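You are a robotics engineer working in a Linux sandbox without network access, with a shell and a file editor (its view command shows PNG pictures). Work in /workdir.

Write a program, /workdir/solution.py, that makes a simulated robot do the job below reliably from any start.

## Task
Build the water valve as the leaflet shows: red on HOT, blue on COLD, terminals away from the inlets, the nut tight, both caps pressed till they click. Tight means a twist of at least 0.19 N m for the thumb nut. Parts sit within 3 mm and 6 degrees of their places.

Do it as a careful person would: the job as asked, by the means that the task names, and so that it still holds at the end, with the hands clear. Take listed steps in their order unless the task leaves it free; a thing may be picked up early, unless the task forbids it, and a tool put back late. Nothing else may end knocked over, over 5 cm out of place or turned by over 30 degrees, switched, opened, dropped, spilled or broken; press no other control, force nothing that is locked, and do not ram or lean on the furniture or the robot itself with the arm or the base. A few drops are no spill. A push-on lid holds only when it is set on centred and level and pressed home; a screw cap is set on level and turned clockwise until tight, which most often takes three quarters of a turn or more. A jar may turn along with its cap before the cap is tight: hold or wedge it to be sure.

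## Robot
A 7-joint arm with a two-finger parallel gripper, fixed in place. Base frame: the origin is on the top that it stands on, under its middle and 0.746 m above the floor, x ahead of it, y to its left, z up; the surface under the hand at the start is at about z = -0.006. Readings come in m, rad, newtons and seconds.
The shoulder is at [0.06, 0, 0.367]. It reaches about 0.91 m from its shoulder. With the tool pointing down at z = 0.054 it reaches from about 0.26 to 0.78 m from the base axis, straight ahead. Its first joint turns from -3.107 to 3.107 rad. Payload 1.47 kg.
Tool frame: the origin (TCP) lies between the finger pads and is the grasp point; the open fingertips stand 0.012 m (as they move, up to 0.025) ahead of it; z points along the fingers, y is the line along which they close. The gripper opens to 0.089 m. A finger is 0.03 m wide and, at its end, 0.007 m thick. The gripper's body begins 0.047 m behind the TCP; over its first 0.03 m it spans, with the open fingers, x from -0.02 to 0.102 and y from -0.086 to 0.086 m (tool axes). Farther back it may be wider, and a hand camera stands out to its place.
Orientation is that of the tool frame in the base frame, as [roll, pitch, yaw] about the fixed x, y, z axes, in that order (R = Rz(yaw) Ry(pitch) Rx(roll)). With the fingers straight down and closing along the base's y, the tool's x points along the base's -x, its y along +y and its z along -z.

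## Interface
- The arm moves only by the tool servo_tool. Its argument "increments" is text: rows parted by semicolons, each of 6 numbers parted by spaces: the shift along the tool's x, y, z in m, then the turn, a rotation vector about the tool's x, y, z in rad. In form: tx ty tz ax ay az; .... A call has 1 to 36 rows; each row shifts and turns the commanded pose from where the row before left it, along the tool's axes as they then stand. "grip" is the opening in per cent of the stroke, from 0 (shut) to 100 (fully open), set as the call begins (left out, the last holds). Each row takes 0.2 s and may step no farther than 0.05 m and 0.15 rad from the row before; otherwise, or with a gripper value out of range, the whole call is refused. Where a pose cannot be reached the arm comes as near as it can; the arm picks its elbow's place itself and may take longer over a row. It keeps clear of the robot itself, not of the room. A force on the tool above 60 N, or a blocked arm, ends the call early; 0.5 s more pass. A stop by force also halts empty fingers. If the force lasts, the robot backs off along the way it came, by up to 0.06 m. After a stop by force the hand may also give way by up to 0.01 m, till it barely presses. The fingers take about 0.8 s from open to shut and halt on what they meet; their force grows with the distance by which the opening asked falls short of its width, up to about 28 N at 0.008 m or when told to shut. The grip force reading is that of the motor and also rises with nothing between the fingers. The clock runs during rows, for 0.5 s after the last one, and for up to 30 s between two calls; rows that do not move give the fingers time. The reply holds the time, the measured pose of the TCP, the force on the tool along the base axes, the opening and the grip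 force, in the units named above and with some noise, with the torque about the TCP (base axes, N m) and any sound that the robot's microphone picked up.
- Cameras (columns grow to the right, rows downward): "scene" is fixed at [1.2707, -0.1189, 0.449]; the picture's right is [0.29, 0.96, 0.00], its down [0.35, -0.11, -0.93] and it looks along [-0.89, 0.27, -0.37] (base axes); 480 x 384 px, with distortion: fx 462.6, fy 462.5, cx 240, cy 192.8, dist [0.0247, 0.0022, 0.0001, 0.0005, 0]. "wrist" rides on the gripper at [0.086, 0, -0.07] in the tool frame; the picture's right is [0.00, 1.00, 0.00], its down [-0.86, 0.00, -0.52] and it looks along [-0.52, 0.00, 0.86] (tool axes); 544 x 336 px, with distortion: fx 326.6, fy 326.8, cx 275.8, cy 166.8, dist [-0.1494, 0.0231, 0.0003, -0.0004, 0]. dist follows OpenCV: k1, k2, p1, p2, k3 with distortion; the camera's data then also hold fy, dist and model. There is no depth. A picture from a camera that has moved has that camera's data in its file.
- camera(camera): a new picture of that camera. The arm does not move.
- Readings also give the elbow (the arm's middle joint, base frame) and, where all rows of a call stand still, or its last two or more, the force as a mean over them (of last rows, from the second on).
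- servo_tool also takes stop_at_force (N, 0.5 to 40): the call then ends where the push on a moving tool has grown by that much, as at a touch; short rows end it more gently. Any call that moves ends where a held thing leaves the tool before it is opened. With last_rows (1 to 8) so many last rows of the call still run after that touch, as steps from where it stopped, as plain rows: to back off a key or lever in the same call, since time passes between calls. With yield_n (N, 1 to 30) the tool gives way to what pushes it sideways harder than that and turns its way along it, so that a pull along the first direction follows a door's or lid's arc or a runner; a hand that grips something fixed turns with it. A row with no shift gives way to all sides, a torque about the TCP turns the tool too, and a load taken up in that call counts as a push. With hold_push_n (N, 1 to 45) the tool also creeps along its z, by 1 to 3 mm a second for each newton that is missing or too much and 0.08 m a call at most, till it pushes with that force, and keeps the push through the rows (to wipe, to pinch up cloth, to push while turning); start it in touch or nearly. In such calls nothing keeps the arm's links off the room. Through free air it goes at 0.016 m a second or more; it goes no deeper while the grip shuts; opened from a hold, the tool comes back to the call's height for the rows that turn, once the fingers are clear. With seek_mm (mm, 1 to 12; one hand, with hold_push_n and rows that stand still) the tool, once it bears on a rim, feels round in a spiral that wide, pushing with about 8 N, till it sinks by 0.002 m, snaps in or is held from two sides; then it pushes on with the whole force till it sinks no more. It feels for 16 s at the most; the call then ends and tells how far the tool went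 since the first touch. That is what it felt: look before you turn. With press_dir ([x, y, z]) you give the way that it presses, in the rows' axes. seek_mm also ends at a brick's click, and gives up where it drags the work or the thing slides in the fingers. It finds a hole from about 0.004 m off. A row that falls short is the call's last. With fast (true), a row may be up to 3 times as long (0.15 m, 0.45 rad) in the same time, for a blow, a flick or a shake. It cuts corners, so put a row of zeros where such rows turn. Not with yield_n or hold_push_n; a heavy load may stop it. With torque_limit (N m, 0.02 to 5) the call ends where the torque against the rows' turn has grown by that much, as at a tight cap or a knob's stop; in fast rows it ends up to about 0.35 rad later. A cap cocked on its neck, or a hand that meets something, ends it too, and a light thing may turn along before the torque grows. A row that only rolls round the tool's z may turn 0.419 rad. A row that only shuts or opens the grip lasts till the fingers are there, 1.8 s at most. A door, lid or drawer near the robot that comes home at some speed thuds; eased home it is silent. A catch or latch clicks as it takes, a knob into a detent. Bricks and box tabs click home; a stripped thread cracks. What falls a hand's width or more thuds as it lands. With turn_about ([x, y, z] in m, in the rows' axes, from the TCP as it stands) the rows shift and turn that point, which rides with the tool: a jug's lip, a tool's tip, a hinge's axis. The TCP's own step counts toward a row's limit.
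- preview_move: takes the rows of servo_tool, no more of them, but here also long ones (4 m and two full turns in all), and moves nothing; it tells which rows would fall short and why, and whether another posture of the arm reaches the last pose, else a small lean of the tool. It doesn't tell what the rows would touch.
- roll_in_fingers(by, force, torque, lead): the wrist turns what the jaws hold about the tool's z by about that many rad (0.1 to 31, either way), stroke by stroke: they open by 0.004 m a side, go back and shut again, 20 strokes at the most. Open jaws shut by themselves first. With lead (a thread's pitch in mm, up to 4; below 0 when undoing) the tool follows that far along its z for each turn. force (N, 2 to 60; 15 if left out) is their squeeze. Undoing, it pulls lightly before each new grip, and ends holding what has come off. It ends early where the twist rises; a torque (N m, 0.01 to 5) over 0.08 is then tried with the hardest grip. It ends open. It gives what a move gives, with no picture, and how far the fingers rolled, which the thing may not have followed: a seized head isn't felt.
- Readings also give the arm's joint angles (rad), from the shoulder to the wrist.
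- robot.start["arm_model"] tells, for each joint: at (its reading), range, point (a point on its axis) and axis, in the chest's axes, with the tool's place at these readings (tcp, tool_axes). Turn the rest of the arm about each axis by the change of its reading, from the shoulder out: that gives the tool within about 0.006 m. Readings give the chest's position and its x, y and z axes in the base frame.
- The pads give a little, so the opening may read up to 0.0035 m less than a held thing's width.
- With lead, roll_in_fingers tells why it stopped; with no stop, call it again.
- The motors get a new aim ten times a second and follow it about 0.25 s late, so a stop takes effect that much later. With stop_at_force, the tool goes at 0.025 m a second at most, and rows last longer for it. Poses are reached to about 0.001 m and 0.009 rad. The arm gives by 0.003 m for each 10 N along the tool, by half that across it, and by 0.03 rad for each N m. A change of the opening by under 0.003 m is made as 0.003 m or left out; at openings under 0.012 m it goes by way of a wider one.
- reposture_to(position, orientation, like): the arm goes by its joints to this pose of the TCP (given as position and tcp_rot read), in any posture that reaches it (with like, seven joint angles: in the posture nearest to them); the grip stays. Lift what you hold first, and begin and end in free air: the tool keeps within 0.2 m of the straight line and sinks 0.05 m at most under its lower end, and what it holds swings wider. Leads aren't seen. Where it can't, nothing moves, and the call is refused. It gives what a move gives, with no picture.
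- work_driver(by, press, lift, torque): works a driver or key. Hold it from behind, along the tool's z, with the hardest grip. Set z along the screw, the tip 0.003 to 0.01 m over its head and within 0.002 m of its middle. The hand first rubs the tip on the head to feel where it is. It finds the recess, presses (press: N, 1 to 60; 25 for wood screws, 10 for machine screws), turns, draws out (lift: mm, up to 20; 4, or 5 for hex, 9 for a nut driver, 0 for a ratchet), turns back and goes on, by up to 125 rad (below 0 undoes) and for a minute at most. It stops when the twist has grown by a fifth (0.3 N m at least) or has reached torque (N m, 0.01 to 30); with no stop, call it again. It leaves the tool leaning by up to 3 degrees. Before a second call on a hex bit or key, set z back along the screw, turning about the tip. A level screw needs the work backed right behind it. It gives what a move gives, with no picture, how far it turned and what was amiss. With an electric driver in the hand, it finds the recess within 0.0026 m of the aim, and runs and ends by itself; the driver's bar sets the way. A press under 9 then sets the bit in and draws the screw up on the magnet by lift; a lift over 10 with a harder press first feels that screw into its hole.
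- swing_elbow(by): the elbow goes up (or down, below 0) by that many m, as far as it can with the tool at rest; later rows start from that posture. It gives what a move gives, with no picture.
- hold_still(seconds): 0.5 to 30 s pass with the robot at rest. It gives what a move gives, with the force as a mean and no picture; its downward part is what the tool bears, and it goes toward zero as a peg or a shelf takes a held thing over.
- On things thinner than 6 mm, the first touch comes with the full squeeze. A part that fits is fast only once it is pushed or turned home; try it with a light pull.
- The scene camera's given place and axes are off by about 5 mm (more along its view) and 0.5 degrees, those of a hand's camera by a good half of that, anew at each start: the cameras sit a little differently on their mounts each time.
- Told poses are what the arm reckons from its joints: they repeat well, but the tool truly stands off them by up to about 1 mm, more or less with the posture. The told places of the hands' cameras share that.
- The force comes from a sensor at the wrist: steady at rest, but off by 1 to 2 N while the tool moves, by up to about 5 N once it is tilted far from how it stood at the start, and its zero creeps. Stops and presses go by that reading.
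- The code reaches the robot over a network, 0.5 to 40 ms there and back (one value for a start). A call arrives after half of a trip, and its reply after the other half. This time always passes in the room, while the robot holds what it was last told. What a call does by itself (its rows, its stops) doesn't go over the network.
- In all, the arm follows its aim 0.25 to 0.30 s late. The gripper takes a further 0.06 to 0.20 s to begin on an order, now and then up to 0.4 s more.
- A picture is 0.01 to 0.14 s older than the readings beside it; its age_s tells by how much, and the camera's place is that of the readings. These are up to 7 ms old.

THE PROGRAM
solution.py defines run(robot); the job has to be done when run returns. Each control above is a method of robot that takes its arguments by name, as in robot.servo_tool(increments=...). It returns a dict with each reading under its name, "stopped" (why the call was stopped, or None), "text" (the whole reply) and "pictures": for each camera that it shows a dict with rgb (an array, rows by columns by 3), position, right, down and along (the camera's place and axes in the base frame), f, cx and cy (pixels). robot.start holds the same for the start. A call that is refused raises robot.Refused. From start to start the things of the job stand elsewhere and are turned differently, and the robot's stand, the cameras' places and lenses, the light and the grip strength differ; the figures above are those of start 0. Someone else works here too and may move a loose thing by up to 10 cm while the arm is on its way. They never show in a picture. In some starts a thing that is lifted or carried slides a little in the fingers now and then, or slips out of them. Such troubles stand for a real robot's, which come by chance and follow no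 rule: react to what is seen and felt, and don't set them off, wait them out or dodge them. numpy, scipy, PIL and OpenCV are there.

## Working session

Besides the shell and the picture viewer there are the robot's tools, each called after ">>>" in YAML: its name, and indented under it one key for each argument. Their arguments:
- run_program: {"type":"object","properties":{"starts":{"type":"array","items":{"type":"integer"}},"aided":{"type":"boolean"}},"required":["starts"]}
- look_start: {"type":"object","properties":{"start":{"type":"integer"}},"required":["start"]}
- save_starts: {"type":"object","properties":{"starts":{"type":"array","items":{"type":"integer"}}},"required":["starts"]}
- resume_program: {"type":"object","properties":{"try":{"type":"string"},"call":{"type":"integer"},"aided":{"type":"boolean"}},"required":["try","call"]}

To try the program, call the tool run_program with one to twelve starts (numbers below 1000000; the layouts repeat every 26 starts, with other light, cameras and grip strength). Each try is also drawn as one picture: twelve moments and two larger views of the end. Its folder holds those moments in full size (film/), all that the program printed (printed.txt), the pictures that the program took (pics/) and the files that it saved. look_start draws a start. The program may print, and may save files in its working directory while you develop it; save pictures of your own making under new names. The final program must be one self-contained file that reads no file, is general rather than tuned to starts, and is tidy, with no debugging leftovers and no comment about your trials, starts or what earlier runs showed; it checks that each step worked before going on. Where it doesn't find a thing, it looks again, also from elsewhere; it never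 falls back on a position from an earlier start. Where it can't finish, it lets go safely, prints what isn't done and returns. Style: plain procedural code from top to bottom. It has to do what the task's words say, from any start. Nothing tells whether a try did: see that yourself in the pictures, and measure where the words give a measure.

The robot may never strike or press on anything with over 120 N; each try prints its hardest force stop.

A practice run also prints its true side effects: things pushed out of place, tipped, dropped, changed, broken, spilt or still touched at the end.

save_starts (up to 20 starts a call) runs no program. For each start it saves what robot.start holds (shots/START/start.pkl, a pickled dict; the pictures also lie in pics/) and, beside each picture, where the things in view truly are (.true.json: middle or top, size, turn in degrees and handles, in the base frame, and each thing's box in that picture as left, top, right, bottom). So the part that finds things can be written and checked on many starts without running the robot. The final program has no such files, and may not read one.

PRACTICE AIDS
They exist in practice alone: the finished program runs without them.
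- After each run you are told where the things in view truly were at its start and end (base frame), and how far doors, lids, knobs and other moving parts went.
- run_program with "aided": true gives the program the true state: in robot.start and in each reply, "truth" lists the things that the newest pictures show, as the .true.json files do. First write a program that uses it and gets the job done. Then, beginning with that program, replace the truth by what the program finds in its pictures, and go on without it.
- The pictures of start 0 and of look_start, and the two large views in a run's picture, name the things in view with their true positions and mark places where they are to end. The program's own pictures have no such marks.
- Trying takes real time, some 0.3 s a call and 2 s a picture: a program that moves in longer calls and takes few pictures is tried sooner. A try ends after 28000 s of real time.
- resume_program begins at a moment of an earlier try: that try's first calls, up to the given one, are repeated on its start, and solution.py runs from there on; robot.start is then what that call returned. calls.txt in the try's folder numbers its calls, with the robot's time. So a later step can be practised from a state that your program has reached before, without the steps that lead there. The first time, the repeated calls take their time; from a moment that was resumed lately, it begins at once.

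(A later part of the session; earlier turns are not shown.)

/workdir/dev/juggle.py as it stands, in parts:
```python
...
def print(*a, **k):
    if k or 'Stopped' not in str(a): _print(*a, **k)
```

```bash
cd /workdir; sed -n 520,1020p solution.py
```

```text
def polar(pose):
    """A tool pose as distance, direction to the shoulder, height, turn of the wrist and tilt."""
    place = pose[:3, 3]
    return np.array([np.hypot(*(place - SHOULDER)[:2]), inward(place), place[2],
                     wrap(yaw_of(pose) - inward(place)), tilt_of(pose)])


def from_polar(distance, direction, height, turn=0.0, tilt=0.0):
    place = (SHOULDER[0] - distance * np.cos(direction), -distance * np.sin(direction), height)
    return hand(place, direction + turn, tilt)


def posture(pose, most_roll=2.85):
    """Joint angles, elbow up, for a tool pose, and whether the pose is within reach."""
    wrist = apply(pose, (0, 0, -246.8)) - SHOULDER
    swing = np.arctan2(wrist[1], wrist[0])
    out = np.array([np.cos(swing), np.sin(swing), 0])
    slant = np.arctan2(pose[:3, 2] @ out, -pose[2, 2])
    ahead, above = wrist @ out - 76 * np.cos(slant), wrist[2] - 76 * np.sin(slant)
    span, upper, fore = np.hypot(ahead, above), 297.7, 351.2
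    elbow = np.arccos(np.clip((upper ** 2 + fore ** 2 - span ** 2) / (2 * upper * fore), -1, 1))
    lift = np.arccos(np.clip((upper ** 2 + span ** 2 - fore ** 2) / (2 * upper * span), -1, 1))
    second, fourth = np.arctan2(ahead, above) - lift - 0.1773, PI + 0.3998 - elbow
    roll = -wrap(yaw_of(pose) - swing - PI)
    joints = [swing, second, 0.0, fourth, 0.0, PI - slant - second - fourth, roll]
    return joints, 158 < span < 640 and abs(roll) <= most_roll and second > -0.75


def hand_boxes(width, opening):
    """Half of the gripper as boxes in the tool frame, with the room that a finger needs to open."""
    tip, inner, outer = fingertip(width), width / 2, opening / 2
    return [(-15, 15, inner, outer + 7, tip - 15, tip), (-15, 15, inner, outer + 14, tip - 38, tip - 15),
            (-20, 20, 0, outer + 38, -47, tip - 38), (-22, 22, 0, 86, -200, -44), (20, 104, 0, 20, -200, -47),
            (-50, 50, 0, 50, -300, -105), (-115, 0, 0, 70, -300, -205)]


@cache
def hand_points():
    """Points on the outside of the gripper's body, its camera and the wrist, in the tool frame."""
    return np.vstack([grid((-20, 20), (-86, -43, 0, 43, 86), (-77, -47)), grid((60, 102), (-18, 18), (-90, -47)),
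                      grid((-15, 15), (-60, 60), (-20,))] + [circle(0, 0, z, 55, 14)[:, :3] for z in range(-290, -100, 30)])


def room(points):
    """How far points are from the leaflet and the robot's stand."""
    gaps = box_gap(STAND, points)
    if W.leaflet is not None:
        near = local(W.leaflet, points)
        sheet = 0.454 * near[..., 2] - 0.891 * near[..., 1]
        gaps = np.minimum(gaps, np.maximum(box_gap((-210, 210, 0, 400, -50, 265), near), sheet))
    return gaps


def note(reply):
    """Keeps the readings of a reply."""
    W.reply, W.width = reply, reply['width'] * 1000
    W.tool = frame(np.multiply(reply['position'], 1000))
    W.tool[:3, :3] = Rotation.from_euler('xyz', reply['tcp_rot']).as_matrix()
    W.aim, W.heard = W.tool, W.heard + str(reply.get('heard') or '')
    if W.held and (W.width < 2.5 or 'left the tool' in (reply['stopped'] or '')):
        lost, W.held = W.held, None
        lose(lost.kind)
        raise Setback('it slipped out of the fingers')
    if W.held and W.width < W.held.width - 5:
        W.held.width = W.width
        raise Setback('it moved in the fingers')
    return reply


def expect(kind, pose):
    """Notes a place at which to look first for a part of that kind."""
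    W.loose.append(SimpleNamespace(kind=kind, pose=pose, score=1.0, lead=0.0))


def lose(kind):
    """Notes that a part went astray under the hand."""
    W.astray.add(kind)
    expect(kind, frame((*W.tool[:2, 3], W.table)))
    expect(kind, W.valve)


def servo(rows, **options):
    text = '; '.join(' '.join(f'{value:.6f}' for value in row) for row in rows)
    return note(W.robot.servo_tool(increments=text, **options))


def slide(goal, step=35.0, pause=0, opening=None, **options):
    """Moves the tool in a straight line; gives why it stopped early, or None."""
    start = W.aim
    way = goal[:3, 3] - start[:3, 3]
    turn = Rotation.from_matrix(between(start, goal)[:3, :3]).as_rotvec()
    count = int(min(max(np.linalg.norm(way) / step, np.linalg.norm(turn) / 0.12) + 1, 36 - pause))
    rows = [np.append(Rotation.from_rotvec(-turn * i / count).apply(way @ start[:3, :3] / 1000), turn) / count
            for i in range(count)]
    if opening is not None:
        options['grip'] = float(np.clip(opening / 0.89, 0, 100))
    stopped = servo(rows + [np.zeros(6)] * pause, **options)['stopped']
    if not stopped and np.linalg.norm(W.tool[:3, 3] - goal[:3, 3]) < 15:
        W.aim = goal
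    elif stopped and "row's line" in stopped:
        W.aim = shifted(start, way * ((W.tool[:3, 3] - start[:3, 3]) @ way) / max(way @ way, 1e-9))
    return stopped


def set_fingers(opening):
    slide(W.aim, pause=2, opening=opening)


def swing(goal):
    """Moves the arm by its joints."""
    try:
        stopped = note(W.robot.reposture_to(
            position=(goal[:3, 3] / 1000).tolist(), like=[float(angle) for angle in posture(goal)[0]],
            orientation=Rotation.from_matrix(goal[:3, :3]).as_euler('xyz').tolist()))['stopped']
    except W.robot.Refused:
        stopped = any(slide(from_polar(*where)) for where in np.linspace(polar(W.aim), polar(goal), 5)[1:])
    if stopped:
        raise Setback('the arm was stopped on its way')
    if np.linalg.norm(W.tool[:3, 3] - goal[:3, 3]) < 15:
        W.aim = goal


def drawn_back(pose, height):
    """The pose drawn back along the fingers until it is at least that high over the table."""
    return pose @ frame((0, 0, max(W.table + height - pose[2, 3], 0) / pose[2, 2]))


def overhead(pose):
    """A pose above the given one from which the hand passes over the valve. A load is brought well within reach."""
    where = polar(drawn_back(pose, 85))
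    where[2] = max(where[2], W.table + CRUISE)
    for _ in range(20):
        above = from_polar(*where)
        if not posture(above, PI)[1] or (W.held and where[0] > 660 and can_reach(above)):
            where[0] += 5 * np.sign(450 - where[0])
    return from_polar(*where)


def travel(goal):
    """Takes the hand up and then, round the leaflet, to above the goal."""
    start, end = overhead(W.aim), overhead(goal)
    if start[2, 3] > W.aim[2, 3] + 12:
        if abs(tilt_of(W.aim)) > 0.05:
            slide(drawn_back(W.aim, 85))
        slide(start)
    points = np.vstack([hand_points(), grid((-25, 25), (-50, 50), (50,))])
    needed = min(25, room(apply(start, points)).min() - 3, room(apply(end, points)).min() - 3)
    first, last = polar(start), polar(end)
    half = (first + last) / 2
    routes = [[]] + [[half + (back, aside, 0, 0, 0)] for back in (0, -70, -140) for aside in (0, -0.2, 0.2, -0.4, 0.4)]
    routes += [[np.where(np.arange(5) == 2, W.table + height, ends) for ends in (first, last)] for height in (260, 350)]
    for route in routes:
        stops = [first, *route, last]
        path = [from_polar(*where) for a, b in zip(stops, stops[1:]) for where in np.linspace(a, b, 14)]
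        if all(posture(from_polar(*stop))[1] for stop in route) and min(room(apply(pose, points)).min() for pose in path) >= needed:
            break
    for stop in route:
        swing(from_polar(*stop))
    swing(end)


def picture():
    return prepare(W.robot.camera(camera='wrist')['pictures']['wrist'], W.tool, W.width)


def picture_from(pose):
    travel(pose)
    slide(pose, pause=1, opening=89)
    return picture()


def can_reach(pose):
    return posture(pose)[1] and room(apply(pose, hand_points())).min() > 20


def view_down(place, height, aside=0.0):
    """A tool pose, at least that high over the table, from which the camera looks down at a place."""
    distance = np.hypot(place[0] - SHOULDER[0], place[1])
    eye = np.clip(distance + 30, 330 + 0.3 * height, 790 - 0.45 * height)
    slant = np.arctan2(eye - distance, height + 100)
    pose = from_polar(eye, inward(place), 0, 0, slant - 0.5) @ frame((0, aside, 0) - EYE)
    pose[2, 3] = W.table + height
    if height < 330 and not can_reach(pose):
        return view_down(place, height + 15, 0.8 * aside)
    return pose


# ---------------------------------------------------------------- finding things

def best_of(results):
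    return max(results, key=lambda result: result[0], default=(0, None))


def find_valve():
    """Looks over the table from high up until the valve shows."""
    found = []
    for direction in (0, 0.45, -0.45, 0.9, -0.9):
        W.cast = None
        pic = picture_from(from_polar(380, PI + direction, 390, 0, -0.5))
        for place in blobs(pic, THING, 65, W.table + 15, 3)[0]:
            poses = [frame(place - 15 * UP, yaw) @ frame((0, 27, 0)) for yaw in np.arange(60) * PI / 30]
            _, pose = best_of(match(pic, 'valve', pose, 24) for pose in poses)
            pose = refine([pic], 'valve', match(pic, 'valve', pose, 24)[1], (0, 1, 5))
            found.append((match(pic, 'valve', pose, 1)[0], pose))
        score, W.valve = best_of(found)
        if score > 0.45:
            break
    if score < 0.35:
        raise Trouble('the valve was not found')
    return pic


def survey(height, wide=False):
    """Pictures of the table all round the valve; a wide survey also covers where parts may roll to."""
    near = [(-330, -190), (-330, 60), (-110, 60), (-110, -190), (110, -190), (110, 60), (330, 60), (330, -190)]
    spots = [apply(W.valve, (x, y, 0)) for x, y in near]
    if wide:
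        spots += [spot for spot in apply(W.valve, grid((330, 110, -110, -330), (-370,), (0,))) if spot[0] > 160]
    return [picture_from(view_down(spot, height)) for spot in spots]


def find_leaflet(pics):
    """Finds the front edge of the leaflet as the border of the table that no picture shows."""
    cells = grid(np.arange(-700, 700, 5), np.arange(-200, 700, 5), (0,))
    bare, seen = np.zeros(len(cells)), np.zeros(len(cells), bool)
    for pic in pics:
        pixels = project(pic, apply(W.valve, cells))
        visible = shown(pic, pixels)
        bare, seen = np.maximum(bare, layer_at(pic, TABLE, pixels) * visible), seen | visible
    windows = sliding_window_view(np.float32((2 * bare - 1) * seen).reshape(280, 180), (121, 70))
    rim = grid(np.arange(-225, 226, 10), np.arange(-15, 140, 10), (0,))
    offset = box_gap((-210, 210, 0, 400, -99, 99), rim)
    rim, sign = rim[abs(offset) < 20], np.sign(offset[abs(offset) < 20])
    places = grid(np.arange(-300, 301, 5), np.arange(50, 400, 5), (0,))
    found = []
    for yaw in np.arange(-0.7, 0.71, 0.025):
        index = np.rint((places[0] + apply(frame(yaw=yaw), rim) - cells[0]) / 5).astype(int)
        merit = np.tensordot(np.float32(sign), windows[index[:, 0], index[:, 1]], 1) / len(sign)
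        found.append((merit.max(), W.valve @ frame(places[merit.argmax()], yaw)))
    W.leaflet = best_of(found)[1]


def valve_heading():
    """The heading along the valve's row of cups that suits the wrist better."""
    return min((yaw_of(W.valve), yaw_of(W.valve) + PI), key=lambda heading: abs(wrap(heading - inward(W.valve[:3, 3]))))


def fit_valve(pics):
    """Fits the valve's pose and the camera's mounting to pictures taken from several sides."""
    for _ in range(2):
        poses = [refine([pic], 'valve', match(pic, 'valve', W.valve, 30)[1], (0, 1, 2, 5), (7, 5, 3)) for pic in pics]
        effect = np.vstack([np.hstack([np.eye(3), -pic.told[:3, :2]]) for pic in pics])
        offsets = np.ravel([pose[:3, 3] - W.valve[:3, 3] for pose in poses])
        change = least_squares(lambda values: effect @ values - offsets, np.zeros(5), loss='soft_l1').x
        turn = np.median([yaw_of(between(W.valve, pose)) for pose in poses])
        W.valve = shifted(W.valve, change[:3], turn * UP)
        W.mount[:2] += change[3:]
    W.valve = refine(pics, 'valve', W.valve, (0, 1, 2, 5, 6, 7, 9, 10, 11), (4, 3, 2))
    if np.median([match(pic, 'valve', W.valve, 0)[0] for pic in pics]) < 0.4:
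        raise Trouble('the valve could not be measured')


def measure_valve():
    """Finds the valve's pose and the camera's mounting together, from close pictures and one touch."""
    W.bare_valve = []
    target = apply(W.valve, (0, -25, 35))
    for turn, height in ((-2.7, 180), (-2, 240), (-1.3, 175), (-0.6, 240), (0, 150), (0.6, 240), (1.3, 175), (2, 240), (2.7, 180)):
        pose = hand((*target[:2], W.table + height), inward(target) + turn) @ frame((0.4 * height - 75, 0, 0))
        if can_reach(pose):
            W.bare_valve.append((pose, picture_from(pose)))
    pics = [pic for _, pic in W.bare_valve]
    fit_valve(pics)
    W.table = W.valve[2, 3]

    rim = hand(apply(W.valve, (SIDES[0], -63.7, 60 + fingertip(0))), valve_heading())
    travel(rim)
    slide(shifted(rim, 20 * UP), opening=0, pause=4)
    if not slide(shifted(rim, -15 * UP), step=1, stop_at_force=3):
        raise Trouble('the valve was not felt where it was seen')
    rise = W.tool[2, 3] - rim[2, 3]
    W.mount[:3] += rise * pics[0].told[2, :3]
    W.valve = refine(pics, 'valve', shifted(W.valve, rise * UP), (0, 1, 5, 6, 7, 8, 9, 10, 11), (2, 1.5))
    W.table = W.valve[2, 3]
    return pics


def is_round(kind):
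    return 'boxes' not in SHAPES[kind]


def upright(pose):
    return pose[2, 2] > 0.99999


def resting_poses(kind, fallen):
    """The ways in which a part can rest on the table, with its middle over the origin."""
    poses = []
    for lean in PARTS[kind].leans if fallen else (0,):
        yaws = [0] if is_round(kind) and lean in (0, PI) else np.arange(24) * PI / (24 if kind == 'yoke plate' else 12)
        spins = (0,) if is_round(kind) or not lean else np.linspace(-0.35, PI + 0.35, 7)
        for pose in (frame(yaw=yaw, lean=lean, spin=spin) for yaw in yaws for spin in spins):
            poses.append(shifted(pose, (*-middle(kind, pose)[:2], W.table - skin(kind, pose)[:, 2].min())))
    if kind == 'yoke plate':
        poses = [frame((0, 0, W.table + (0 if fallen else 12)), yaw) for yaw in np.arange(24) * PI / 24]
    return poses


def terminal_score(pic, kind, pose):
    """How well a picture shows a solenoid with its terminals where the pose has them."""
    block = project(pic, apply(pose, grid((-7, 0, 7), (17.5, 20), (12, 19))))
    return match(pic, kind, pose, 3)[0] + 0.25 * layer_at(pic, PARTS[kind].patch[0], block).mean()


def settle(pics, kind, pose, free=(0, 1)):
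    """A part's pose fitted to pictures, with its turn on the table where that shows."""
    if kind.endswith('solenoid'):
        pose = refine(pics, kind, pose, free)
        ends = [pose] if abs(pose[2, 2]) > 0.9 else [pose, flipped(kind, pose)]
        spun = [end @ frame(yaw=yaw) for end in ends for yaw in np.arange(90) * PI / 45]
        spun = [other for other in spun if other[2, 1] > min(pose[2, 1], -0.35) - 0.05]
        pose = max(spun, key=lambda pose: sum(terminal_score(pic, kind, pose) for pic in pics[:3]))
    return refine(pics, kind, pose, free if is_round(kind) and abs(pose[2, 2]) > 0.99 else (*free, 5))


def on_worktop(place):
    x, y, _ = local(W.valve, place)
    return (abs(x) < 600 and -450 < y < 320 and not (abs(x) < 80 and -86 < y < 32)
            and room(np.array([*place[:2], W.table])) > -25)


def in_view(pic, kind, pose):
    return shown(pic, project(pic, hull(kind, pose))).all()


def on_fixtures(kind, pose):
    """The share of a part that would lie where something else has been since the start."""
    points = apply(pose, np.outer(np.linspace(0.1, 0.9, 5), UP * height_of(kind)))
    return np.mean((W.fixtures.query(points)[0] < 6) | (room(points) < 3))


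def agreement(pics, kind, pose, reach):
    """A part's mean score, leaving out the pictures that show it worst."""
    ranked = sorted(match(pic, kind, pose, reach)[0] for pic in pics)
    return np.mean(ranked[len(ranked) // 3:]) - (0.13 * on_fixtures(kind, pose) if W.wary else 0)


def search(pics, kind, fallen=False, near=None):
    """Where the pictures show such a part on the table, or near a place: scores and poses, the best first."""
    paint, radius, height = PARTS[kind].patch
    poses, found = resting_poses(kind, fallen), []
    for pic in pics:
        places, size = blobs(pic, paint, radius, W.table + (min(height, radius) if fallen else height), 8)
        for place in filter(on_worktop, places) if near is None else [near]:
            if near is None and sum(score for score, pose in found if np.linalg.norm((middle(kind, pose) - place)[:2]) < 15) > 0.6:
                continue
            score, pose = best_of(match(pic, kind, shifted(pose, (*place[:2], 0)), int(min(max(size, 20 * fallen) + 4, 30))) for pose in poses)
            views = [view for view in pics if in_view(view, kind, pose)]
            views = sorted(views, key=lambda view: np.linalg.norm(view.told[:3, 3] - pose[:3, 3]))[:5 if near is None else 8]
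            if score > 0.3 and views and agreement(views, kind, pose, 5) > 0.3:
                pose = settle(views, kind, pose)
                found.append((agreement(views, kind, pose, 2), pose))
    found.sort(key=lambda result: -result[0])
    return [(score, pose) for i, (score, pose) in enumerate(found) if all(apart(pose, other) > 12 for _, other in found[:i])]


def overlap(part, other):
    return gap(part.kind, local(part.pose, skin(other.kind, other.pose))).min() < -1 or apart(part.pose, other.pose) < 8


def has_room(kind, pose):
    """Whether a part in that pose stays out of the table, the valve and the fitted parts."""
    points = skin(kind, pose)
    gaps = [gap(other, local(place, points)).min() for other, place in [('valve', W.valve)] + W.fitted]
    return min(points[:, 2].min() - W.table, *gaps) > -3.5


def take_stock(pics, sought=None):
    """Brings the list of loose parts up to date. A part's lead is how much better it fits the
    pictures than anything else in its place. The sought kind is also looked for on other faces."""
    kinds = sorted({kind for kind, _, _ in STEPS[len(W.fitted):]})
    found = [SimpleNamespace(kind=kind, pose=pose, score=score - 0.04 * fallen)
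             for kind in kinds for fallen in range(1 + (kind == sought)) for score, pose in search(pics, kind, fallen)
             if score > 0.3 and has_room(kind, pose)]
    for part in found:
        rivals = [other for other in found if other is not part and apart(part.pose, other.pose) < 70]
        score, part.rival = best_of((other.score, other.kind) for other in rivals if overlap(part, other) or overlap(other, part))
        part.lead = part.score - score
    W.loose = found + [part for part in W.loose
                       if part.pose is W.valve or sum(in_view(pic, part.kind, part.pose) for pic in pics) < 2]
    return found


def promise(part):
    """How likely it is that a part is what and where it seems, and can be taken."""
    misses = sum(apart(part.pose, tool) < 25 for tool in W.misses)
    return part.score + 2 * min(part.lead, 0) - 0.06 * misses


def pictures_round(kind, pose):
    """Slanting pictures of a part from the sides that the hand can reach."""
    place = middle(kind, pose)
    height = 160 if gap('valve', local(W.valve, place)) > 90 else 200
    for count, tilts in ((6, [0]), (12, [0, 0.3, -0.2]), (18, [0, 0.3, -0.2, 0.45])):
        tools = []
        for heading in np.arctan2(pose[1, 2], pose[0, 2]) + np.arange(count) * 2 * PI / count:
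            eye = apply(frame((*place[:2], W.table), heading), (-0.89 * height, 0, height))
            tools += [tool for tool in (hand(eye, heading, tilt) @ frame(-EYE) for tilt in tilts) if can_reach(tool)][:1]
        if len(tools) >= 4:
            break
    return [picture_from(tool) for tool in sorted(tools, key=lambda tool: polar(tool)[3])]


def any_attitude(pics, kind, place):
    """The score and the pose of a part that lies near a place at any angle, as when it leans on something."""
    views = [pic for pic in pics if shown(pic, project(pic, place), 15)]
    offsets, reach = grid(*[np.arange(-14, 15)] * 3), 26
    shifts = [(pic, np.rint(project(pic, place + offsets) - project(pic, place)).clip(-reach, reach).astype(int).T + reach)
              for pic in views[::1 + len(views) // 6]]

    def placed(pose):
        pose = shifted(pose, place - apply(pose, min(PARTS[kind].patch[2], height_of(kind) / 2) * UP))
        total = np.mean([scores(pic, kind, pose, reach)[row, col] for pic, (col, row) in shifts], axis=0)
        return total.max(), shifted(pose, offsets[total.argmax()])

    def polished(pose):
        for reaches in ((4, 3), (2, 1.5)):
            clear = sorted(views, key=lambda pic: match(pic, kind, pose, 2)[0])[len(views) // 3:]
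            pose = refine(clear, kind, pose, range(6), reaches)
        return agreement(views, kind, pose, 1) * has_room(kind, pose), pose

    if len(views) < 2:
        return 0, None
    random = np.random.default_rng(0)
    turns = Rotation.from_quat(random.normal(size=(120 if is_round(kind) else 400, 4))).as_rotvec()
    found = [placed(shifted(frame(), 0, turn)) for turn in turns]
    for count, spread in ((8, 0.2), (4, 0.1)):
        found = sorted(found, key=lambda result: -result[0])[:count]
        found = [best_of([best] + [placed(shifted(best[1], 0, turn)) for turn in random.normal(0, spread, (10, 3))]) for best in found]
    return best_of(polished(pose) for _, pose in found)


def mouth(pic, pose, height, widest):
    """The radius inside which the end face of a part, at that height, is no longer plain."""
    radii = widest - np.arange(35) / 10
    pixels = np.float32([project(pic, apply(pose, circle(0, 0, height, radius, 72)[:, :3])) for radius in radii])
    shades = np.log(cv2.remap(pic.tones, pixels, None, cv2.INTER_CUBIC).max(2).clip(0) + 240.0).reshape(35, 12, 6).mean(2)
    differs = abs(shades - shades[0]) > 0.08
    differs[-1] = True
    return np.median(radii[differs.argmax(0)].reshape(2, 6).mean(0))


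def foot_down(pics, kind, pose):
    """The pose, or the pose end over end where the pictures show the foot, with its wider mouth, at the top."""
    mark, height = SHAPES[kind].get('mark'), height_of(kind)
    if not mark and kind not in REVERSIBLE:
        return pose
    evidence = pose[2, 2] * (0.05 if kind in W.astray else 0.7)
    if kind.endswith('solenoid'):
        evidence += 10 * (agreement(pics, kind, pose, 1) - agreement(pics, kind, flipped(kind, pose), 1))
    for pic in pics if mark else ():
        eye = local(pose, camera(pic)[:3, 3])
        facing = (eye[2] - height / 2) / np.linalg.norm(eye)
        if abs(facing) > 0.45 and in_view(pic, kind, pose):
            radius = mouth(pic, refine([pic], kind, pose, (0, 1), (2, 1.5)), height * (facing > 0), mark + 1.6)
            evidence += facing ** 3 * np.clip(mark - radius, -0.4, 0.4)
    return flipped(kind, pose) if evidence < 0 else pose


def look_on_table(hunch):
    """Looks for a part near a place; gives its score, its pose and the pictures. A part that isn't
    plainly standing is also looked at from all round."""
    kind = hunch.kind
    pics = [picture_from(view_down(middle(kind, hunch.pose), 135, aside)) for aside in (-45, 45)]
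    seen = [part for part in take_stock(pics, kind) if part.kind == kind and apart(part.pose, hunch.pose) < 45]
    W.loose = [other for other in W.loose if not any(other is same for same in seen)]
    part = max(seen, key=promise, default=None)
    if part is None or (part.lead < -0.05 and part.score - part.lead > 0.68):
        return 0, None, pics
    pose = foot_down(pics, kind, part.pose)
    rise = (settle(pics, kind, pose, (0, 1, 2)) - pose)[2, 3]
    if kind not in W.astray and upright(pose) and part.score > 0.55 and part.lead > 0.05 and abs(rise) < 4.5:
        return part.score, pose, pics

    pics += pictures_round(kind, part.pose)
    place = middle(kind, part.pose)
    score, pose = best_of(found for fallen in (False, True) for found in search(pics, kind, fallen, place))
    if score:
        pose = settle(pics, kind, pose, (0, 1, 2))
    if score < 0.7 and len(pics) > 3 and W.astray:
        leaning_score, leaning = any_attitude(pics, kind, place)
        score, pose = best_of([(score, pose), (leaning_score - 0.05, leaning)])
    if not score or (part.rival not in (None, kind) and best_of(search(pics, part.rival, False, place))[0] > score + 0.03):
        return 0, None, pics
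    return score, foot_down(pics, kind, pose), pics


def look_on_valve(kind):
    """The same for a part that fell on the valve: it is sought where the pictures of the valve have changed."""
    pics = [changes(picture_from(tool), earlier) for tool, earlier in W.bare_valve]
```

```bash
cd /workdir; sed -n 1020,1521p solution.py
```

```text
    pics = [changes(picture_from(tool), earlier) for tool, earlier in W.bare_valve]
    score, pose = best_of(any_attitude(pics, kind, place) for place in new_patches(pics, kind))
    return score, score and foot_down(pics, kind, pose), pics


def new_patches(pics, kind):
    """Places on the valve where most of the pictures show the part's colour."""
    paint, radius, _ = PARTS[kind].patch
    cells = apply(W.valve, grid(np.arange(-99, 100, 3), np.arange(-105, 52, 3), np.arange(9, 112, 3)))
    votes = np.sort([layer_at(pic, paint, project(pic, cells)) for pic in pics], axis=0)[len(pics) // 4:].mean(0)
    votes = uniform_filter(votes.reshape(67, 53, 35) ** 3, 3 if radius < 10 else 5).ravel()
    places = []
    while votes.max() > 0.12 and len(places) < 3:
        places.append(cells[votes.argmax()])
        votes[np.linalg.norm(cells - places[-1], axis=1) < 25] = 0
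    return places


def locate(kind):
    """Finds a loose part of that kind and measures it from close by; gives it and the pictures.
    Each further round surveys the table anew from another height and follows up weaker hunches."""
    empty = []
    for height, least, enough in ((None, 0.45, 0.5), (230, 0.4, 0.5), (300, 0.3, 0.44), (180, 0.2, 0.42)):
        last_round = height == 180
        W.wary = (kind in W.astray or height is not None) and not last_round
        if last_round:
            W.astray.add(kind)
            empty = []
        if height:
            take_stock(survey(height, wide=height == 300 or last_round), kind)
        if height == 300:
            expect(kind, W.valve)
        for _ in range(8):
            hunches = [part for part in W.loose if part.kind == kind and promise(part) > least
                       and (part.score > 0.62 or all(apart(part.pose, pose) > 30 for pose in empty))]
            if not hunches:
                break
            hunch = max(hunches, key=promise)
            W.loose = [part for part in W.loose if part is not hunch]
            if hunch.pose is not W.valve and not on_worktop(hunch.pose[:3, 3]):
                continue
            score, pose, pics = look_on_valve(kind) if hunch.pose is W.valve else look_on_table(hunch)
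            if score > enough and (W.astray or upright(pose) or score > enough + 0.12):
                part = SimpleNamespace(kind=kind, pose=pose, score=max(score, 0.7), lead=1.0)
                W.loose = [other for other in W.loose if other.pose is not W.valve and not overlap(part, other)] + [part]
                return part, pics
            if score < 0.44:
                empty.append(hunch.pose)
    raise Trouble('it was not found')


# ---------------------------------------------------------------- taking parts

def known_things(skip=None):
    """Kinds and poses of the valve and of the parts that are surely there."""
    return [('valve', W.valve)] + W.fitted + [(part.kind, part.pose) for part in W.loose
                                              if part is not skip and part.lead > 0 and part.score > 0.45]


def surroundings(skip=None):
    return np.vstack([skin(kind, pose) for kind, pose in known_things(skip)])


def clutter(pics, place, reach):
    """Points near a place where the pictures show something that isn't known."""
    points = grid(*[np.arange(-reach, reach, 4)] * 2, (4, 12, 20, 30)) + (*place[:2], W.table)
    free, taken = room(points) < 15, np.zeros(len(points), bool)
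    for pic in pics:
        pixels = project(pic, points)
        bare = layer_at(pic, TABLE, pixels) > 0.3
        free |= bare & shown(pic, pixels)
        taken |= ~bare & shown(without(pic, known_things()), pixels)
    return points[taken & ~free]


def hand_gaps(tool, width, opening, points):
    """How far each point is from the gripper."""
    near = local(tool, points)
    near[:, 1] = abs(near[:, 1])
    return np.min([box_gap(box, near) for box in hand_boxes(width, opening)], axis=0)


def crowding(tool, width, opening, points):
    """The cost of a tool pose: it grows as things come near, and is infinite where it can't be taken."""
    corners = np.vstack([grid(box[:2], (-box[3], box[3]), box[5:]) for box in hand_boxes(width, opening)[:5]])
    corners = apply(tool, np.vstack([corners, hand_points()]))
    height = corners[:, 2] - W.table
    if not posture(tool)[1] or height[:4].min() < 0 or height[4:].min() < 3:
        return np.inf
    least = min(hand_gaps(tool, width, opening, points).min(initial=99), 0.4 * room(corners).min() - 2)
    return 0.4 * max(6 - least, 0) + 4 * max(1 - least, 0) + (0.2 + 2 * abs(tilt_of(tool))) * abs(polar(tool)[3])


def cheapest(choices):
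    return min(choices, key=lambda choice: choice[0])


def placement(kind, seat, grip):
    """The cost and the tool pose of the best way to seat a part that is held with that grip."""
    if kind == 'yoke plate':
        return cheapest((abs(polar(tool)[3]) / 5, tool) for tool in (seat @ frame(yaw=yaw) @ grip for yaw in (0, PI)))
    yaws = np.array([0.35, -0.35, PI / 2, -PI / 2, PI - 0.35, PI + 0.35]) - yaw_of(grip) if is_round(kind) else [0]
    width, points = PARTS[kind].width, np.vstack([skin(*thing) for thing in [('valve', W.valve)] + W.fitted])
    points = points[points[:, 2] > seat[2, 3] + PARTS[kind].tip + 4]
    return cheapest((crowding(tool, width, width + 5, points), tool) for tool in (seat @ frame(yaw=yaw) @ grip for yaw in yaws))


def upright_grasps(part):
    """Ways to take a standing part: a first cost, the pose of the fingertips, and the tilt at which
    the part must be set down to be taken anew, or None where it can be fitted as it is held."""
    spec, foot = PARTS[part.kind], part.pose[:3, 3]
    if part.kind == 'yoke plate':
        on_rest = foot[2] > W.table + 6
        for turn, tilt, offset in grid((0, PI), TILTS, (-38.5, 38.5) if on_rest else (0, -38.5, 38.5, -50, 50)):
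            place = apply(part.pose, (offset, 0, 0))
            place[2] = max(foot[2] + spec.tip, W.table + 0.1 + 15 * abs(np.sin(tilt)))
            yield 3 * abs(tilt) + 0.08 * abs(offset), hand(place, yaw_of(part.pose) + turn, tilt), None
        return
    for turn, tilt, offset in grid(np.arange(36) * PI / 18, TILTS, (0, -5, 5, -9, 9)):
        dip = 15 * abs(np.sin(tilt)) + offset * np.sin(tilt)
        tips = hand(foot + max(spec.tip, spec.shoulder + 2 + dip) * UP, yaw_of(part.pose) + turn, tilt) @ frame((offset, 0, 0))
        if tilt == 0 and not (offset and part.kind == 'thumb nut'):
            yield 0.1 * abs(offset), tips, None
        yield 7 + 3 * abs(tilt) + 0.1 * abs(offset), tips, tilt


def fallen_grasps(part):
    """The same for a part that lies on another face. A change of tilt stands it up, or lays it down
    when it is upside down; where there is no room for that, it is first moved to a free place."""
    axis, floor = part.pose[:3, 2], max(skin(part.kind, part.pose)[:, 2].min(), W.table)
    capsized = axis[2] < -0.9
    heights = height_of(part.kind) * np.array([0.5, 0.3, 0.7, 0.12, 0.88])
    ups = [hand((0, 0, 0), 0, tilt)[2, :3] for tilt in TILTS]
    for turn, tilt, height, offset in grid(np.arange(24), TILTS, heights, (0, -7, 7, -11, 11, -13, 13)):
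        in_line = turn % (2 if capsized else 12) == 0
        if not in_line and (height != heights[0] or abs(tilt) > 0.7):
            continue
        tips = hand(apply(part.pose, height * UP), np.arctan2(axis[1], axis[0]) + turn * PI / 12, tilt) @ frame((offset, 0, 0))
        depth = min((tips[2, 3] - 15 * abs(np.sin(tilt)) - floor - 0.8) / np.cos(tilt), 10)
        if depth < 1:
            continue
        tips = tips @ frame((0, 0, depth))
        cost = 0.05 * abs(offset) + 0.05 * abs(height - heights[0])
        yield cost + 14 + 3 * abs(tilt), tips, tilt
        for new_tilt, up in zip(TILTS, ups) if in_line else ():
            lean = np.arccos(np.clip(up @ (axis @ tips[:3, :3]), -1, 1))
            lean = min(lean, PI - lean) if part.kind in REVERSIBLE else lean
            if lean < (1.9 if capsized else PARTS[part.kind].steady):
                yield cost + 6 * abs(lean - PI / 2 * capsized) + abs(tilt) + abs(new_tilt), tips, new_tilt


def bite(tips, own):
    """How wide a part is between the pads, where its middle lies across them, and how deep they hold it."""
    near = local(tips, own)
    inside = np.minimum(15 - abs(near[:, 0]), -near[:, 2])
    covered = inside >= min(-1.5, inside.max())
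    across, inside = near[covered, 1], inside[covered]
    low, high = across.min(), across.max()
    return high - low, (low + high) / 2, min(inside[across < low + 0.4].max(), inside[across > high - 0.4].max())


def choose_grasp(part, seat, pics):
    """The best way to take a part."""
    kind, own = part.kind, skin(part.kind, part.pose)
    points, unknown = surroundings(part), clutter(pics, part.pose[:3, 3], 120)
    points = points[np.linalg.norm(points - part.pose[:3, 3], axis=1) < 70 + 6 * (points[:, 2] - W.table)]
    best, spot = SimpleNamespace(cost=60, tool=None), free_spot()
    for cost, tips, new_tilt in sorted((upright_grasps if upright(part.pose) else fallen_grasps)(part), key=lambda way: way[0]):
        if cost >= best.cost:
            break
        width, centre, depth = bite(tips, own)
        tool = tips @ frame((0, centre, -fingertip(width)))
        grip = between(part.pose, tool)
        cost += 0.3 * max(7 - depth, 0) + 9 * (depth < 1.8) + 20 * (upright(part.pose) and abs(width - PARTS[kind].width) > 1)
        cost += 3 * sum(apart(tool, miss) < 25 and np.linalg.norm((tool - miss)[:3, :3]) < 0.5 for miss in W.misses)
        if cost >= best.cost or not posture(tool)[1] or not can_reach(overhead(tool)):
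            continue
        if new_tilt is not None:
            cost += crowding(shifted(lowered(kind, grip, hand(spot, inward(spot), new_tilt)), -0.5 * UP), width, width, points[:0])
        if cost < best.cost:
            extra, opening = cheapest((crowding(tool, width, width + play, points) + price, width + play)
                                      for play, price in ((13, 0), (7, 0.8)))
            cost += extra + min(0.15 * (hand_gaps(tool, width, opening, unknown) < 3).sum(), 15)
        if cost < best.cost and new_tilt is None:
            cost += placement(kind, seat, grip)[0]
        if cost < best.cost:
            best = SimpleNamespace(cost=cost, tool=tool, width=width, opening=opening, new_tilt=new_tilt)
    if best.tool is None:
        W.misses.append(part.pose)
        raise Setback('the fingers can not get at it')
    return best


def still_there(part):
    """Takes a picture and checks that the part stands where it was measured."""
    pic = picture()
    score = likeness(without(pic, known_things(part), 1), part.kind, part.pose, 4)
    if score < 0.22:
        raise Setback('it is no longer where it was seen')
    return pic


def take(part, grasp, pics):
    """Grips a part, measures where it sits in the fingers, and lifts it."""
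    kind, tool = part.kind, grasp.tool
    top = hull(kind, part.pose)[:, 2].max() - W.table
    ready = drawn_back(tool, top + 42 + 15 * abs(np.sin(tilt_of(tool))))
    W.misses.append(tool)
    travel(ready)
    slide(drawn_back(ready, 100), opening=grasp.opening, pause=2)
    stopped = slide(ready, step=5, stop_at_force=5)
    pics = pics + [still_there(part)]
    stopped = stopped or slide(tool @ frame((0, 0, -4)), step=4, stop_at_force=4) or slide(tool, step=1, stop_at_force=2.5)
    if W.tool[2, 3] > tool[2, 3] + 3:
        raise Setback('the fingers did not get down to it')
    if stopped:
        slide(shifted(W.aim, 0.6 * UP))
    pics = pics + [still_there(part)]
    fits = [settle(pics, kind, guess, (0, 1, 2)) for guess in (part.pose, match(pics[-1], kind, part.pose, 8)[1])]
    pose = max(fits, key=lambda fitted: sum(match(pic, kind, fitted, 0)[0] for pic in pics))
    set_fingers(0)
    width = W.width
    if not (grasp.width - 4 if upright(part.pose) else 4) < width < grasp.width + (2 if upright(part.pose) else 6):
        set_fingers(max(grasp.opening, width + 8))
        raise Setback(f'the fingers shut to {width:.0f} mm')
    centre = bite(W.tool @ frame((0, 0, fingertip(width))), skin(kind, pose))[1]
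    gripped = shifted(pose, -centre * W.tool[:3, 1])
    if kind == 'yoke plate' and upright(pose):
        gripped = settle([picture()], kind, gripped)
    W.misses.pop()
    W.loose = [other for other in W.loose if other is not part]
    W.held = SimpleNamespace(kind=kind, width=width, grip=between(gripped, W.tool))
    lift = max(height for height in (8, 20, 40, 60) if height == 8 or posture(shifted(W.aim, height * UP))[1])
    slide(shifted(W.aim, 4 * UP), step=2, pause=1)
    if slide(shifted(W.aim, (lift - 4) * UP), step=5, stop_at_force=8):
        let_go()
        lose(kind)
        raise Setback('it is caught')


def lowered(kind, grip, tool):
    """The tool pose at which the held part just touches the table."""
    return shifted(tool, (W.table - skin(kind, tool @ np.linalg.inv(grip))[:, 2].min()) * UP)


def free_spot():
    """A bare place on the table, in easy reach and as far from everything as can be."""
    cells = grid(np.arange(100, 900, 5), np.arange(-500, 600, 5), (W.table,))
    bare = np.zeros(len(cells), bool)
    for pic in W.overview:
        pixels = project(pic, cells)
        bare = np.where(shown(pic, pixels), layer_at(pic, TABLE, pixels) > 0.3, bare)
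    bare = cv2.morphologyEx(np.uint8(bare).reshape(160, 220), cv2.MORPH_CLOSE, np.ones((2, 2)))
    space = 5 * cv2.distanceTransform(bare, cv2.DIST_L2, 3).ravel()
    for part in W.loose:
        space = np.minimum(space, np.linalg.norm((cells - part.pose[:3, 3])[:, :2], axis=1) - 15)
    near = local(W.valve, cells)
    space = np.min([space, room(cells) - 40, gap('valve', near) - 40, 60 - near[:, 1]], axis=0)
    return cells[np.argmax(np.minimum(space, 120) - 0.3 * abs(np.linalg.norm((cells - SHOULDER)[:, :2], axis=1) - STAGE))]


def let_go(play=7):
    width, W.held = W.width, None
    set_fingers(width + play)


def set_down(tilt):
    """Sets the held part on a free place, turned so that it is easy to take again."""
    held = W.held
    spot = free_spot()
    points, ways = surroundings(), []
    for turn in np.arange(-6, 7) * PI / 12:
        tool = lowered(held.kind, held.grip, hand(spot, inward(spot) + turn, tilt))
        pose = tool @ np.linalg.inv(held.grip)
        askew = 0 if abs(pose[2, 2]) > 0.8 else abs(np.sin(np.arctan2(pose[1, 2], pose[0, 2]) - inward(spot)))
        ways.append((crowding(tool, held.width, held.width + 14, points) + askew, tool))
    tool = cheapest(ways)[1]
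    travel(shifted(tool, 70 * UP))
    slide(shifted(tool, 60 * UP))
    if not slide(shifted(tool, 10 * UP), step=5, stop_at_force=4):
        slide(shifted(tool, -4 * UP), step=1, stop_at_force=2.5)
    pose = W.tool @ np.linalg.inv(held.grip)
    slide(shifted(W.aim, 0.3 * UP))
    expect(held.kind, pose)
    let_go(16)
    slide(W.aim @ frame((0, 0, -45)), step=12)


def fetch(kind, seat):
    """Ends with a part of that kind held so that it can be fitted."""
    for _ in range(7):
        part, pics = locate(kind)
        grasp = choose_grasp(part, seat, pics)
        if not upright(part.pose):
            W.astray.add(kind)
        if grasp.new_tilt is not None:
            W.overview = W.overview[-20:] + [picture_from(view_down(free_spot(), 300))]
        take(part, grasp, pics)
        if grasp.new_tilt is None:
            return
        set_down(grasp.new_tilt)
    raise Trouble('it could not be stood up')


# ---------------------------------------------------------------- fitting parts

def press(force, rows=3, **options):
    """Pushes straight down with that force."""
    servo([np.zeros(6)] * rows, hold_push_n=force, press_dir=(-W.aim[2, :3]).tolist(), **options)


def line_up(seat, looks=2):
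    """Carries the held part to just above its place and looks whether it slid in the fingers; gives
    the tool pose at which it is home."""
    held, spec = W.held, PARTS[W.held.kind]
    home = placement(held.kind, seat, held.grip)[1]
    above = shifted(home, (spec.entry - spec.seat + 14) * UP)
    travel(above)
    slide(above, step=20, pause=1)
    pic = picture()
    carried = W.tool @ np.linalg.inv(held.grip)
    if held.kind in IN_PLAIN_SIGHT:
        seen = refine([pic], held.kind, carried, range(6), (12, 8, 5, 3, 2))
        if looks and likeness(pic, held.kind, seen, 1) > likeness(pic, held.kind, carried, 1) + 0.1:
            held.grip = between(seen, W.tool)
            return line_up(seat, looks - 1)
    valve = refine([without(pic, W.fitted + [(held.kind, carried)])], 'valve', W.valve, (0, 1, 2))
    error = valve[:3, 3] - W.valve[:3, 3] + W.aim[:3, 3] - W.tool[:3, 3]
    return shifted(home, np.clip(error, -2.5, 2.5))


def lower_in(home):
    """Lowers the held part until it bears, feeling for the hole where it bears too soon."""
    kind, spec = W.held.kind, PARTS[W.held.kind]
    depth = spec.entry - spec.seat
    enough = {'yoke plate': 12, 'thumb nut': 9, 'red cap': 9, 'blue cap': 9}.get(kind, 1.5)
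    spots = np.vstack([np.zeros((1, 6)), circle(0, 0, 0, 0.6, 6), circle(0, 0, 0, 1.2, 12)])[:, :3]
    for spot in spots if kind == 'yoke plate' else spots[:1]:
        slide(shifted(home, spot + (depth + 7) * UP), step=5, stop_at_force=3)
        slide(shifted(home, spot - 3 * UP), step=2, stop_at_force=3)
        if W.tool[2, 3] - home[2, 3] > enough and kind != 'yoke plate':
            slide(shifted(home, -3 * UP), step=1, stop_at_force=6)
        if W.tool[2, 3] - home[2, 3] < enough:
            return
        if kind == 'yoke plate':
            slide(shifted(W.aim, 3 * UP))
    if kind != 'yoke plate':
        press(8, seek_mm=2.5)
    if kind == 'yoke plate' or W.tool[2, 3] - home[2, 3] > min(enough + 5, depth - 1.2):
        raise Setback('it did not go in')


def unwind(start):
    """Lets go of the thumb nut and turns the wrist back, with the fingertips over the guide tubes."""
    width = PARTS['thumb nut'].width
    lowest = W.table + PARTS['guide tube'].seat + height_of('guide tube') + fingertip(width) + 3.5
    set_fingers(width + 12)
    slide(shifted(start, (max(W.tool[2, 3], lowest) - start[2, 3]) * UP))


def tighten():
    """Rolls the thumb nut down until the twist is there with a margin. Where the rolling doesn't show
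    that, the twist is tried in one slow turn with the hardest grip."""
    W.held, start = None, W.aim
    for count in range(10):
        why = note(W.robot.roll_in_fingers(by=9, force=25, torque=0.3, lead=1.0))['stopped'] or ''
        if W.width < PARTS['thumb nut'].width - 4:
            lose('thumb nut')
            raise Setback('it fell off the stud')
        unwind(start)
        if 'torque' not in why and (why or count >= 4):
            set_fingers(0)
            why = servo([(0, 0, 0, 0, 0, 0.04)] * 15, torque_limit=0.22)['stopped'] or ''
            unwind(start)
        if 'torque' in why:
            return
    print('thumb nut: its twist could not be confirmed')


def touch_top(kind, seat):
    """Sets the fingertips on a fitted part; gives the tool pose at which they touch it when it is home."""
    opening = 0 if is_round(kind) else 18
    top = hand(apply(seat, (height_of(kind) + fingertip(opening)) * UP), yaw_of(W.aim))
    slide(shifted(W.aim, (top[2, 3] + 24 - W.aim[2, 3]) * UP), step=10)
    slide(shifted(top, 20 * UP), step=10, opening=opening, pause=3)
    slide(shifted(top, -6 * UP), step=1.5, stop_at_force=2.5)
    return top


def click_home():
    """Presses on a cap, harder and harder, until it clicks; the hand gives way to the sides."""
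    for force in (20, 32, 45, 45):
        if 'snap' not in W.heard:
            press(force, rows=10, yield_n=2)
    if 'snap' not in W.heard:
        slide(shifted(W.aim, -3 * UP), step=0.5, pause=3)
    if 'snap' not in W.heard:
        print('A cap took the full push, but no click was heard.')
    press(2, rows=10, yield_n=1)


def square_up(kind, seat):
    """Looks at the terminals of a seated solenoid and turns it until they point the right way. One that
    is far out is taken off again."""
    for _ in range(5):
        pics = [picture_from(view_down(apply(seat, (0, 15, 0)), 145, aside)) for aside in (-30, 30)]
        askew = yaw_of(between(seat, settle(pics, kind, seat)))
        part = SimpleNamespace(kind=kind, pose=seat @ frame(yaw=askew))
        if abs(askew) < 0.035:
            return
        grasp = choose_grasp(part, seat, [])
        if abs(askew) > 0.5:
            take(part, grasp, pics)
            raise Setback('its terminals point the wrong way')
        travel(grasp.tool)
        slide(grasp.tool @ frame((0, 0, -50)), opening=grasp.opening, pause=3)
        slide(grasp.tool @ frame((0, 0, -4)), step=4, stop_at_force=3)
        if W.tool[2, 3] < grasp.tool[2, 3] + 9:
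            set_fingers(0)
            slide(seat @ frame(yaw=-askew) @ between(seat, W.aim), pause=1, stop_at_force=15)
            let_go(5)
        else:
            W.misses.append(grasp.tool)
        slide(W.aim @ frame((0, 0, -50)), step=10)
    print(f'{kind}: its terminals could not be seen to stand square')


def fit(kind, seat):
    """Puts the held part in its place, lets go and feels that it sits there."""
    home = line_up(seat)
    W.heard = ''
    lower_in(home)
    if kind == 'thumb nut':
        tighten()
    else:
        let_go(5)
    top = touch_top(kind, seat)
    if W.tool[2, 3] > top[2, 3] + 2.5:
        press(8, seek_mm=2)
    rise = W.tool[2, 3] - top[2, 3]
    if kind == 'thumb nut' and rise > 2.5:
        raise Trouble('the thumb nut did not go down')
    if not -4 < rise < 2.5:
        lose(kind)
        raise Setback('it does not sit in its place')
    if kind.endswith('cap'):
        click_home()
    slide(shifted(top, 20 * UP), step=5)
    if kind.endswith('solenoid'):
        square_up(kind, seat)
    W.fitted.append((kind, seat))


def recover():
    """Gets the hand clear and empty after a setback."""
    slide(drawn_back(W.aim @ frame((0, 0, -20)), 100), step=12)
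    if W.held:
        set_down(tilt_of(W.aim))


def do_step(kind, seat):
    """Fetches and fits one part, beginning anew after each setback."""
    for attempt in range(10):
        try:
            if attempt:
                recover()
            fetch(kind, seat)
            return fit(kind, seat)
        except (Setback, ValueError, W.robot.Refused) as why:
            print(f'{kind}: {why}; trying again')
    raise Trouble('it went wrong too often')


def look_round():
    """Finds the valve, the leaflet and the loose parts."""
    first = find_valve()
    W.overview = survey(335) + [first]
    find_leaflet(W.overview)
    pics = W.overview + measure_valve()
    find_leaflet(pics)
    travel(W.aim)
    take_stock(pics)
    W.fixtures = KDTree(clutter(pics, W.valve[:3, 3], 500))


def run(robot):
    vars(W).update(robot=robot, mount=np.zeros(6), table=-6.0, cast=None, green=0.2, red=-0.2, leaflet=None,
                   heard='', held=None, misses=[], loose=[], fitted=[], astray=set(), wary=False)
    note(robot.start)
    try:
        slide(shifted(W.aim, max(390 - W.aim[2, 3], 0) * UP), opening=89)
        look_round()
        for kind, x, y in STEPS:
            do_step(kind, W.valve @ frame((x, y, PARTS[kind].seat)))
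        print('All parts are fitted.')
    except (Trouble, Setback, ValueError, robot.Refused) as why:
        print(f'Stopped: {why}. Not fitted:', ', '.join(kind for kind, _, _ in STEPS[len(W.fitted):]))
    for _ in range(3):
        with suppress(Setback, robot.Refused):
            recover()
            slide(overhead(W.aim))
            return
```

```bash
cd /workdir/runs/050_start156; awk '$2>470 && $2<560' calls.txt | awk '{printf "%s:%s:%s  ", $1,$2,$4} END{print ""}'; python3 - <<'E'
import glob,json,re
from PIL import Image, ImageDraw
cams=[l.split() for l in open('calls.txt') if 'camera' in l]
fs=sorted(glob.glob('pics/*_wrist.png'),key=lambda f:int(re.findall(r'(\d+)_',f)[0]))
print(len(cams),len(fs))
fs=fs[len(fs)-len(cams):]
sel=[(c,f) for c,f in zip(cams,fs) if 470<float(c[1])<560][:9]
im=Image.new('RGB',(544*3,336*((len(sel)+2)//3)))
for i,(c,f) in enumerate(sel):
    p=Image.open(f).convert('RGB'); ImageDraw.Draw(p).text((4,4),f'{c[0]} {c[1]}s',fill=(255,255,0)); im.paste(p,(544*(i%3),336*(i//3)))
im.save('/workdir/dev/s156_sheet.png')
E
```

```text
318:470.3:servo_tool  319:472.2:servo_tool  320:472.2:camera  321:474.2:servo_tool  322:475.8:servo_tool  323:475.8:camera  324:479.2:servo_tool  325:480.6:servo_tool  326:483.5:servo_tool  327:484.7:servo_tool  328:488.2:reposture_to  329:489.4:servo_tool  330:489.4:camera  331:490.4:servo_tool  332:495.9:servo_tool  333:497.4:servo_tool  334:514.6:servo_tool  335:516.3:servo_tool  336:517.7:servo_tool  337:519.3:servo_tool  338:520.7:servo_tool  339:537.8:servo_tool  340:538.8:servo_tool  341:539.9:servo_tool  342:545.5:reposture_to  343:547.2:servo_tool  344:547.2:camera  345:548.9:reposture_to  346:549.9:servo_tool  347:549.9:camera  348:551.6:reposture_to  349:552.6:servo_tool  350:552.6:camera  351:554.2:reposture_to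  352:555.2:servo_tool  353:555.2:camera  354:556.7:reposture_to  355:557.6:servo_tool  356:557.6:camera  357:558.5:servo_tool  358:559.9:reposture_to  
146 147
```

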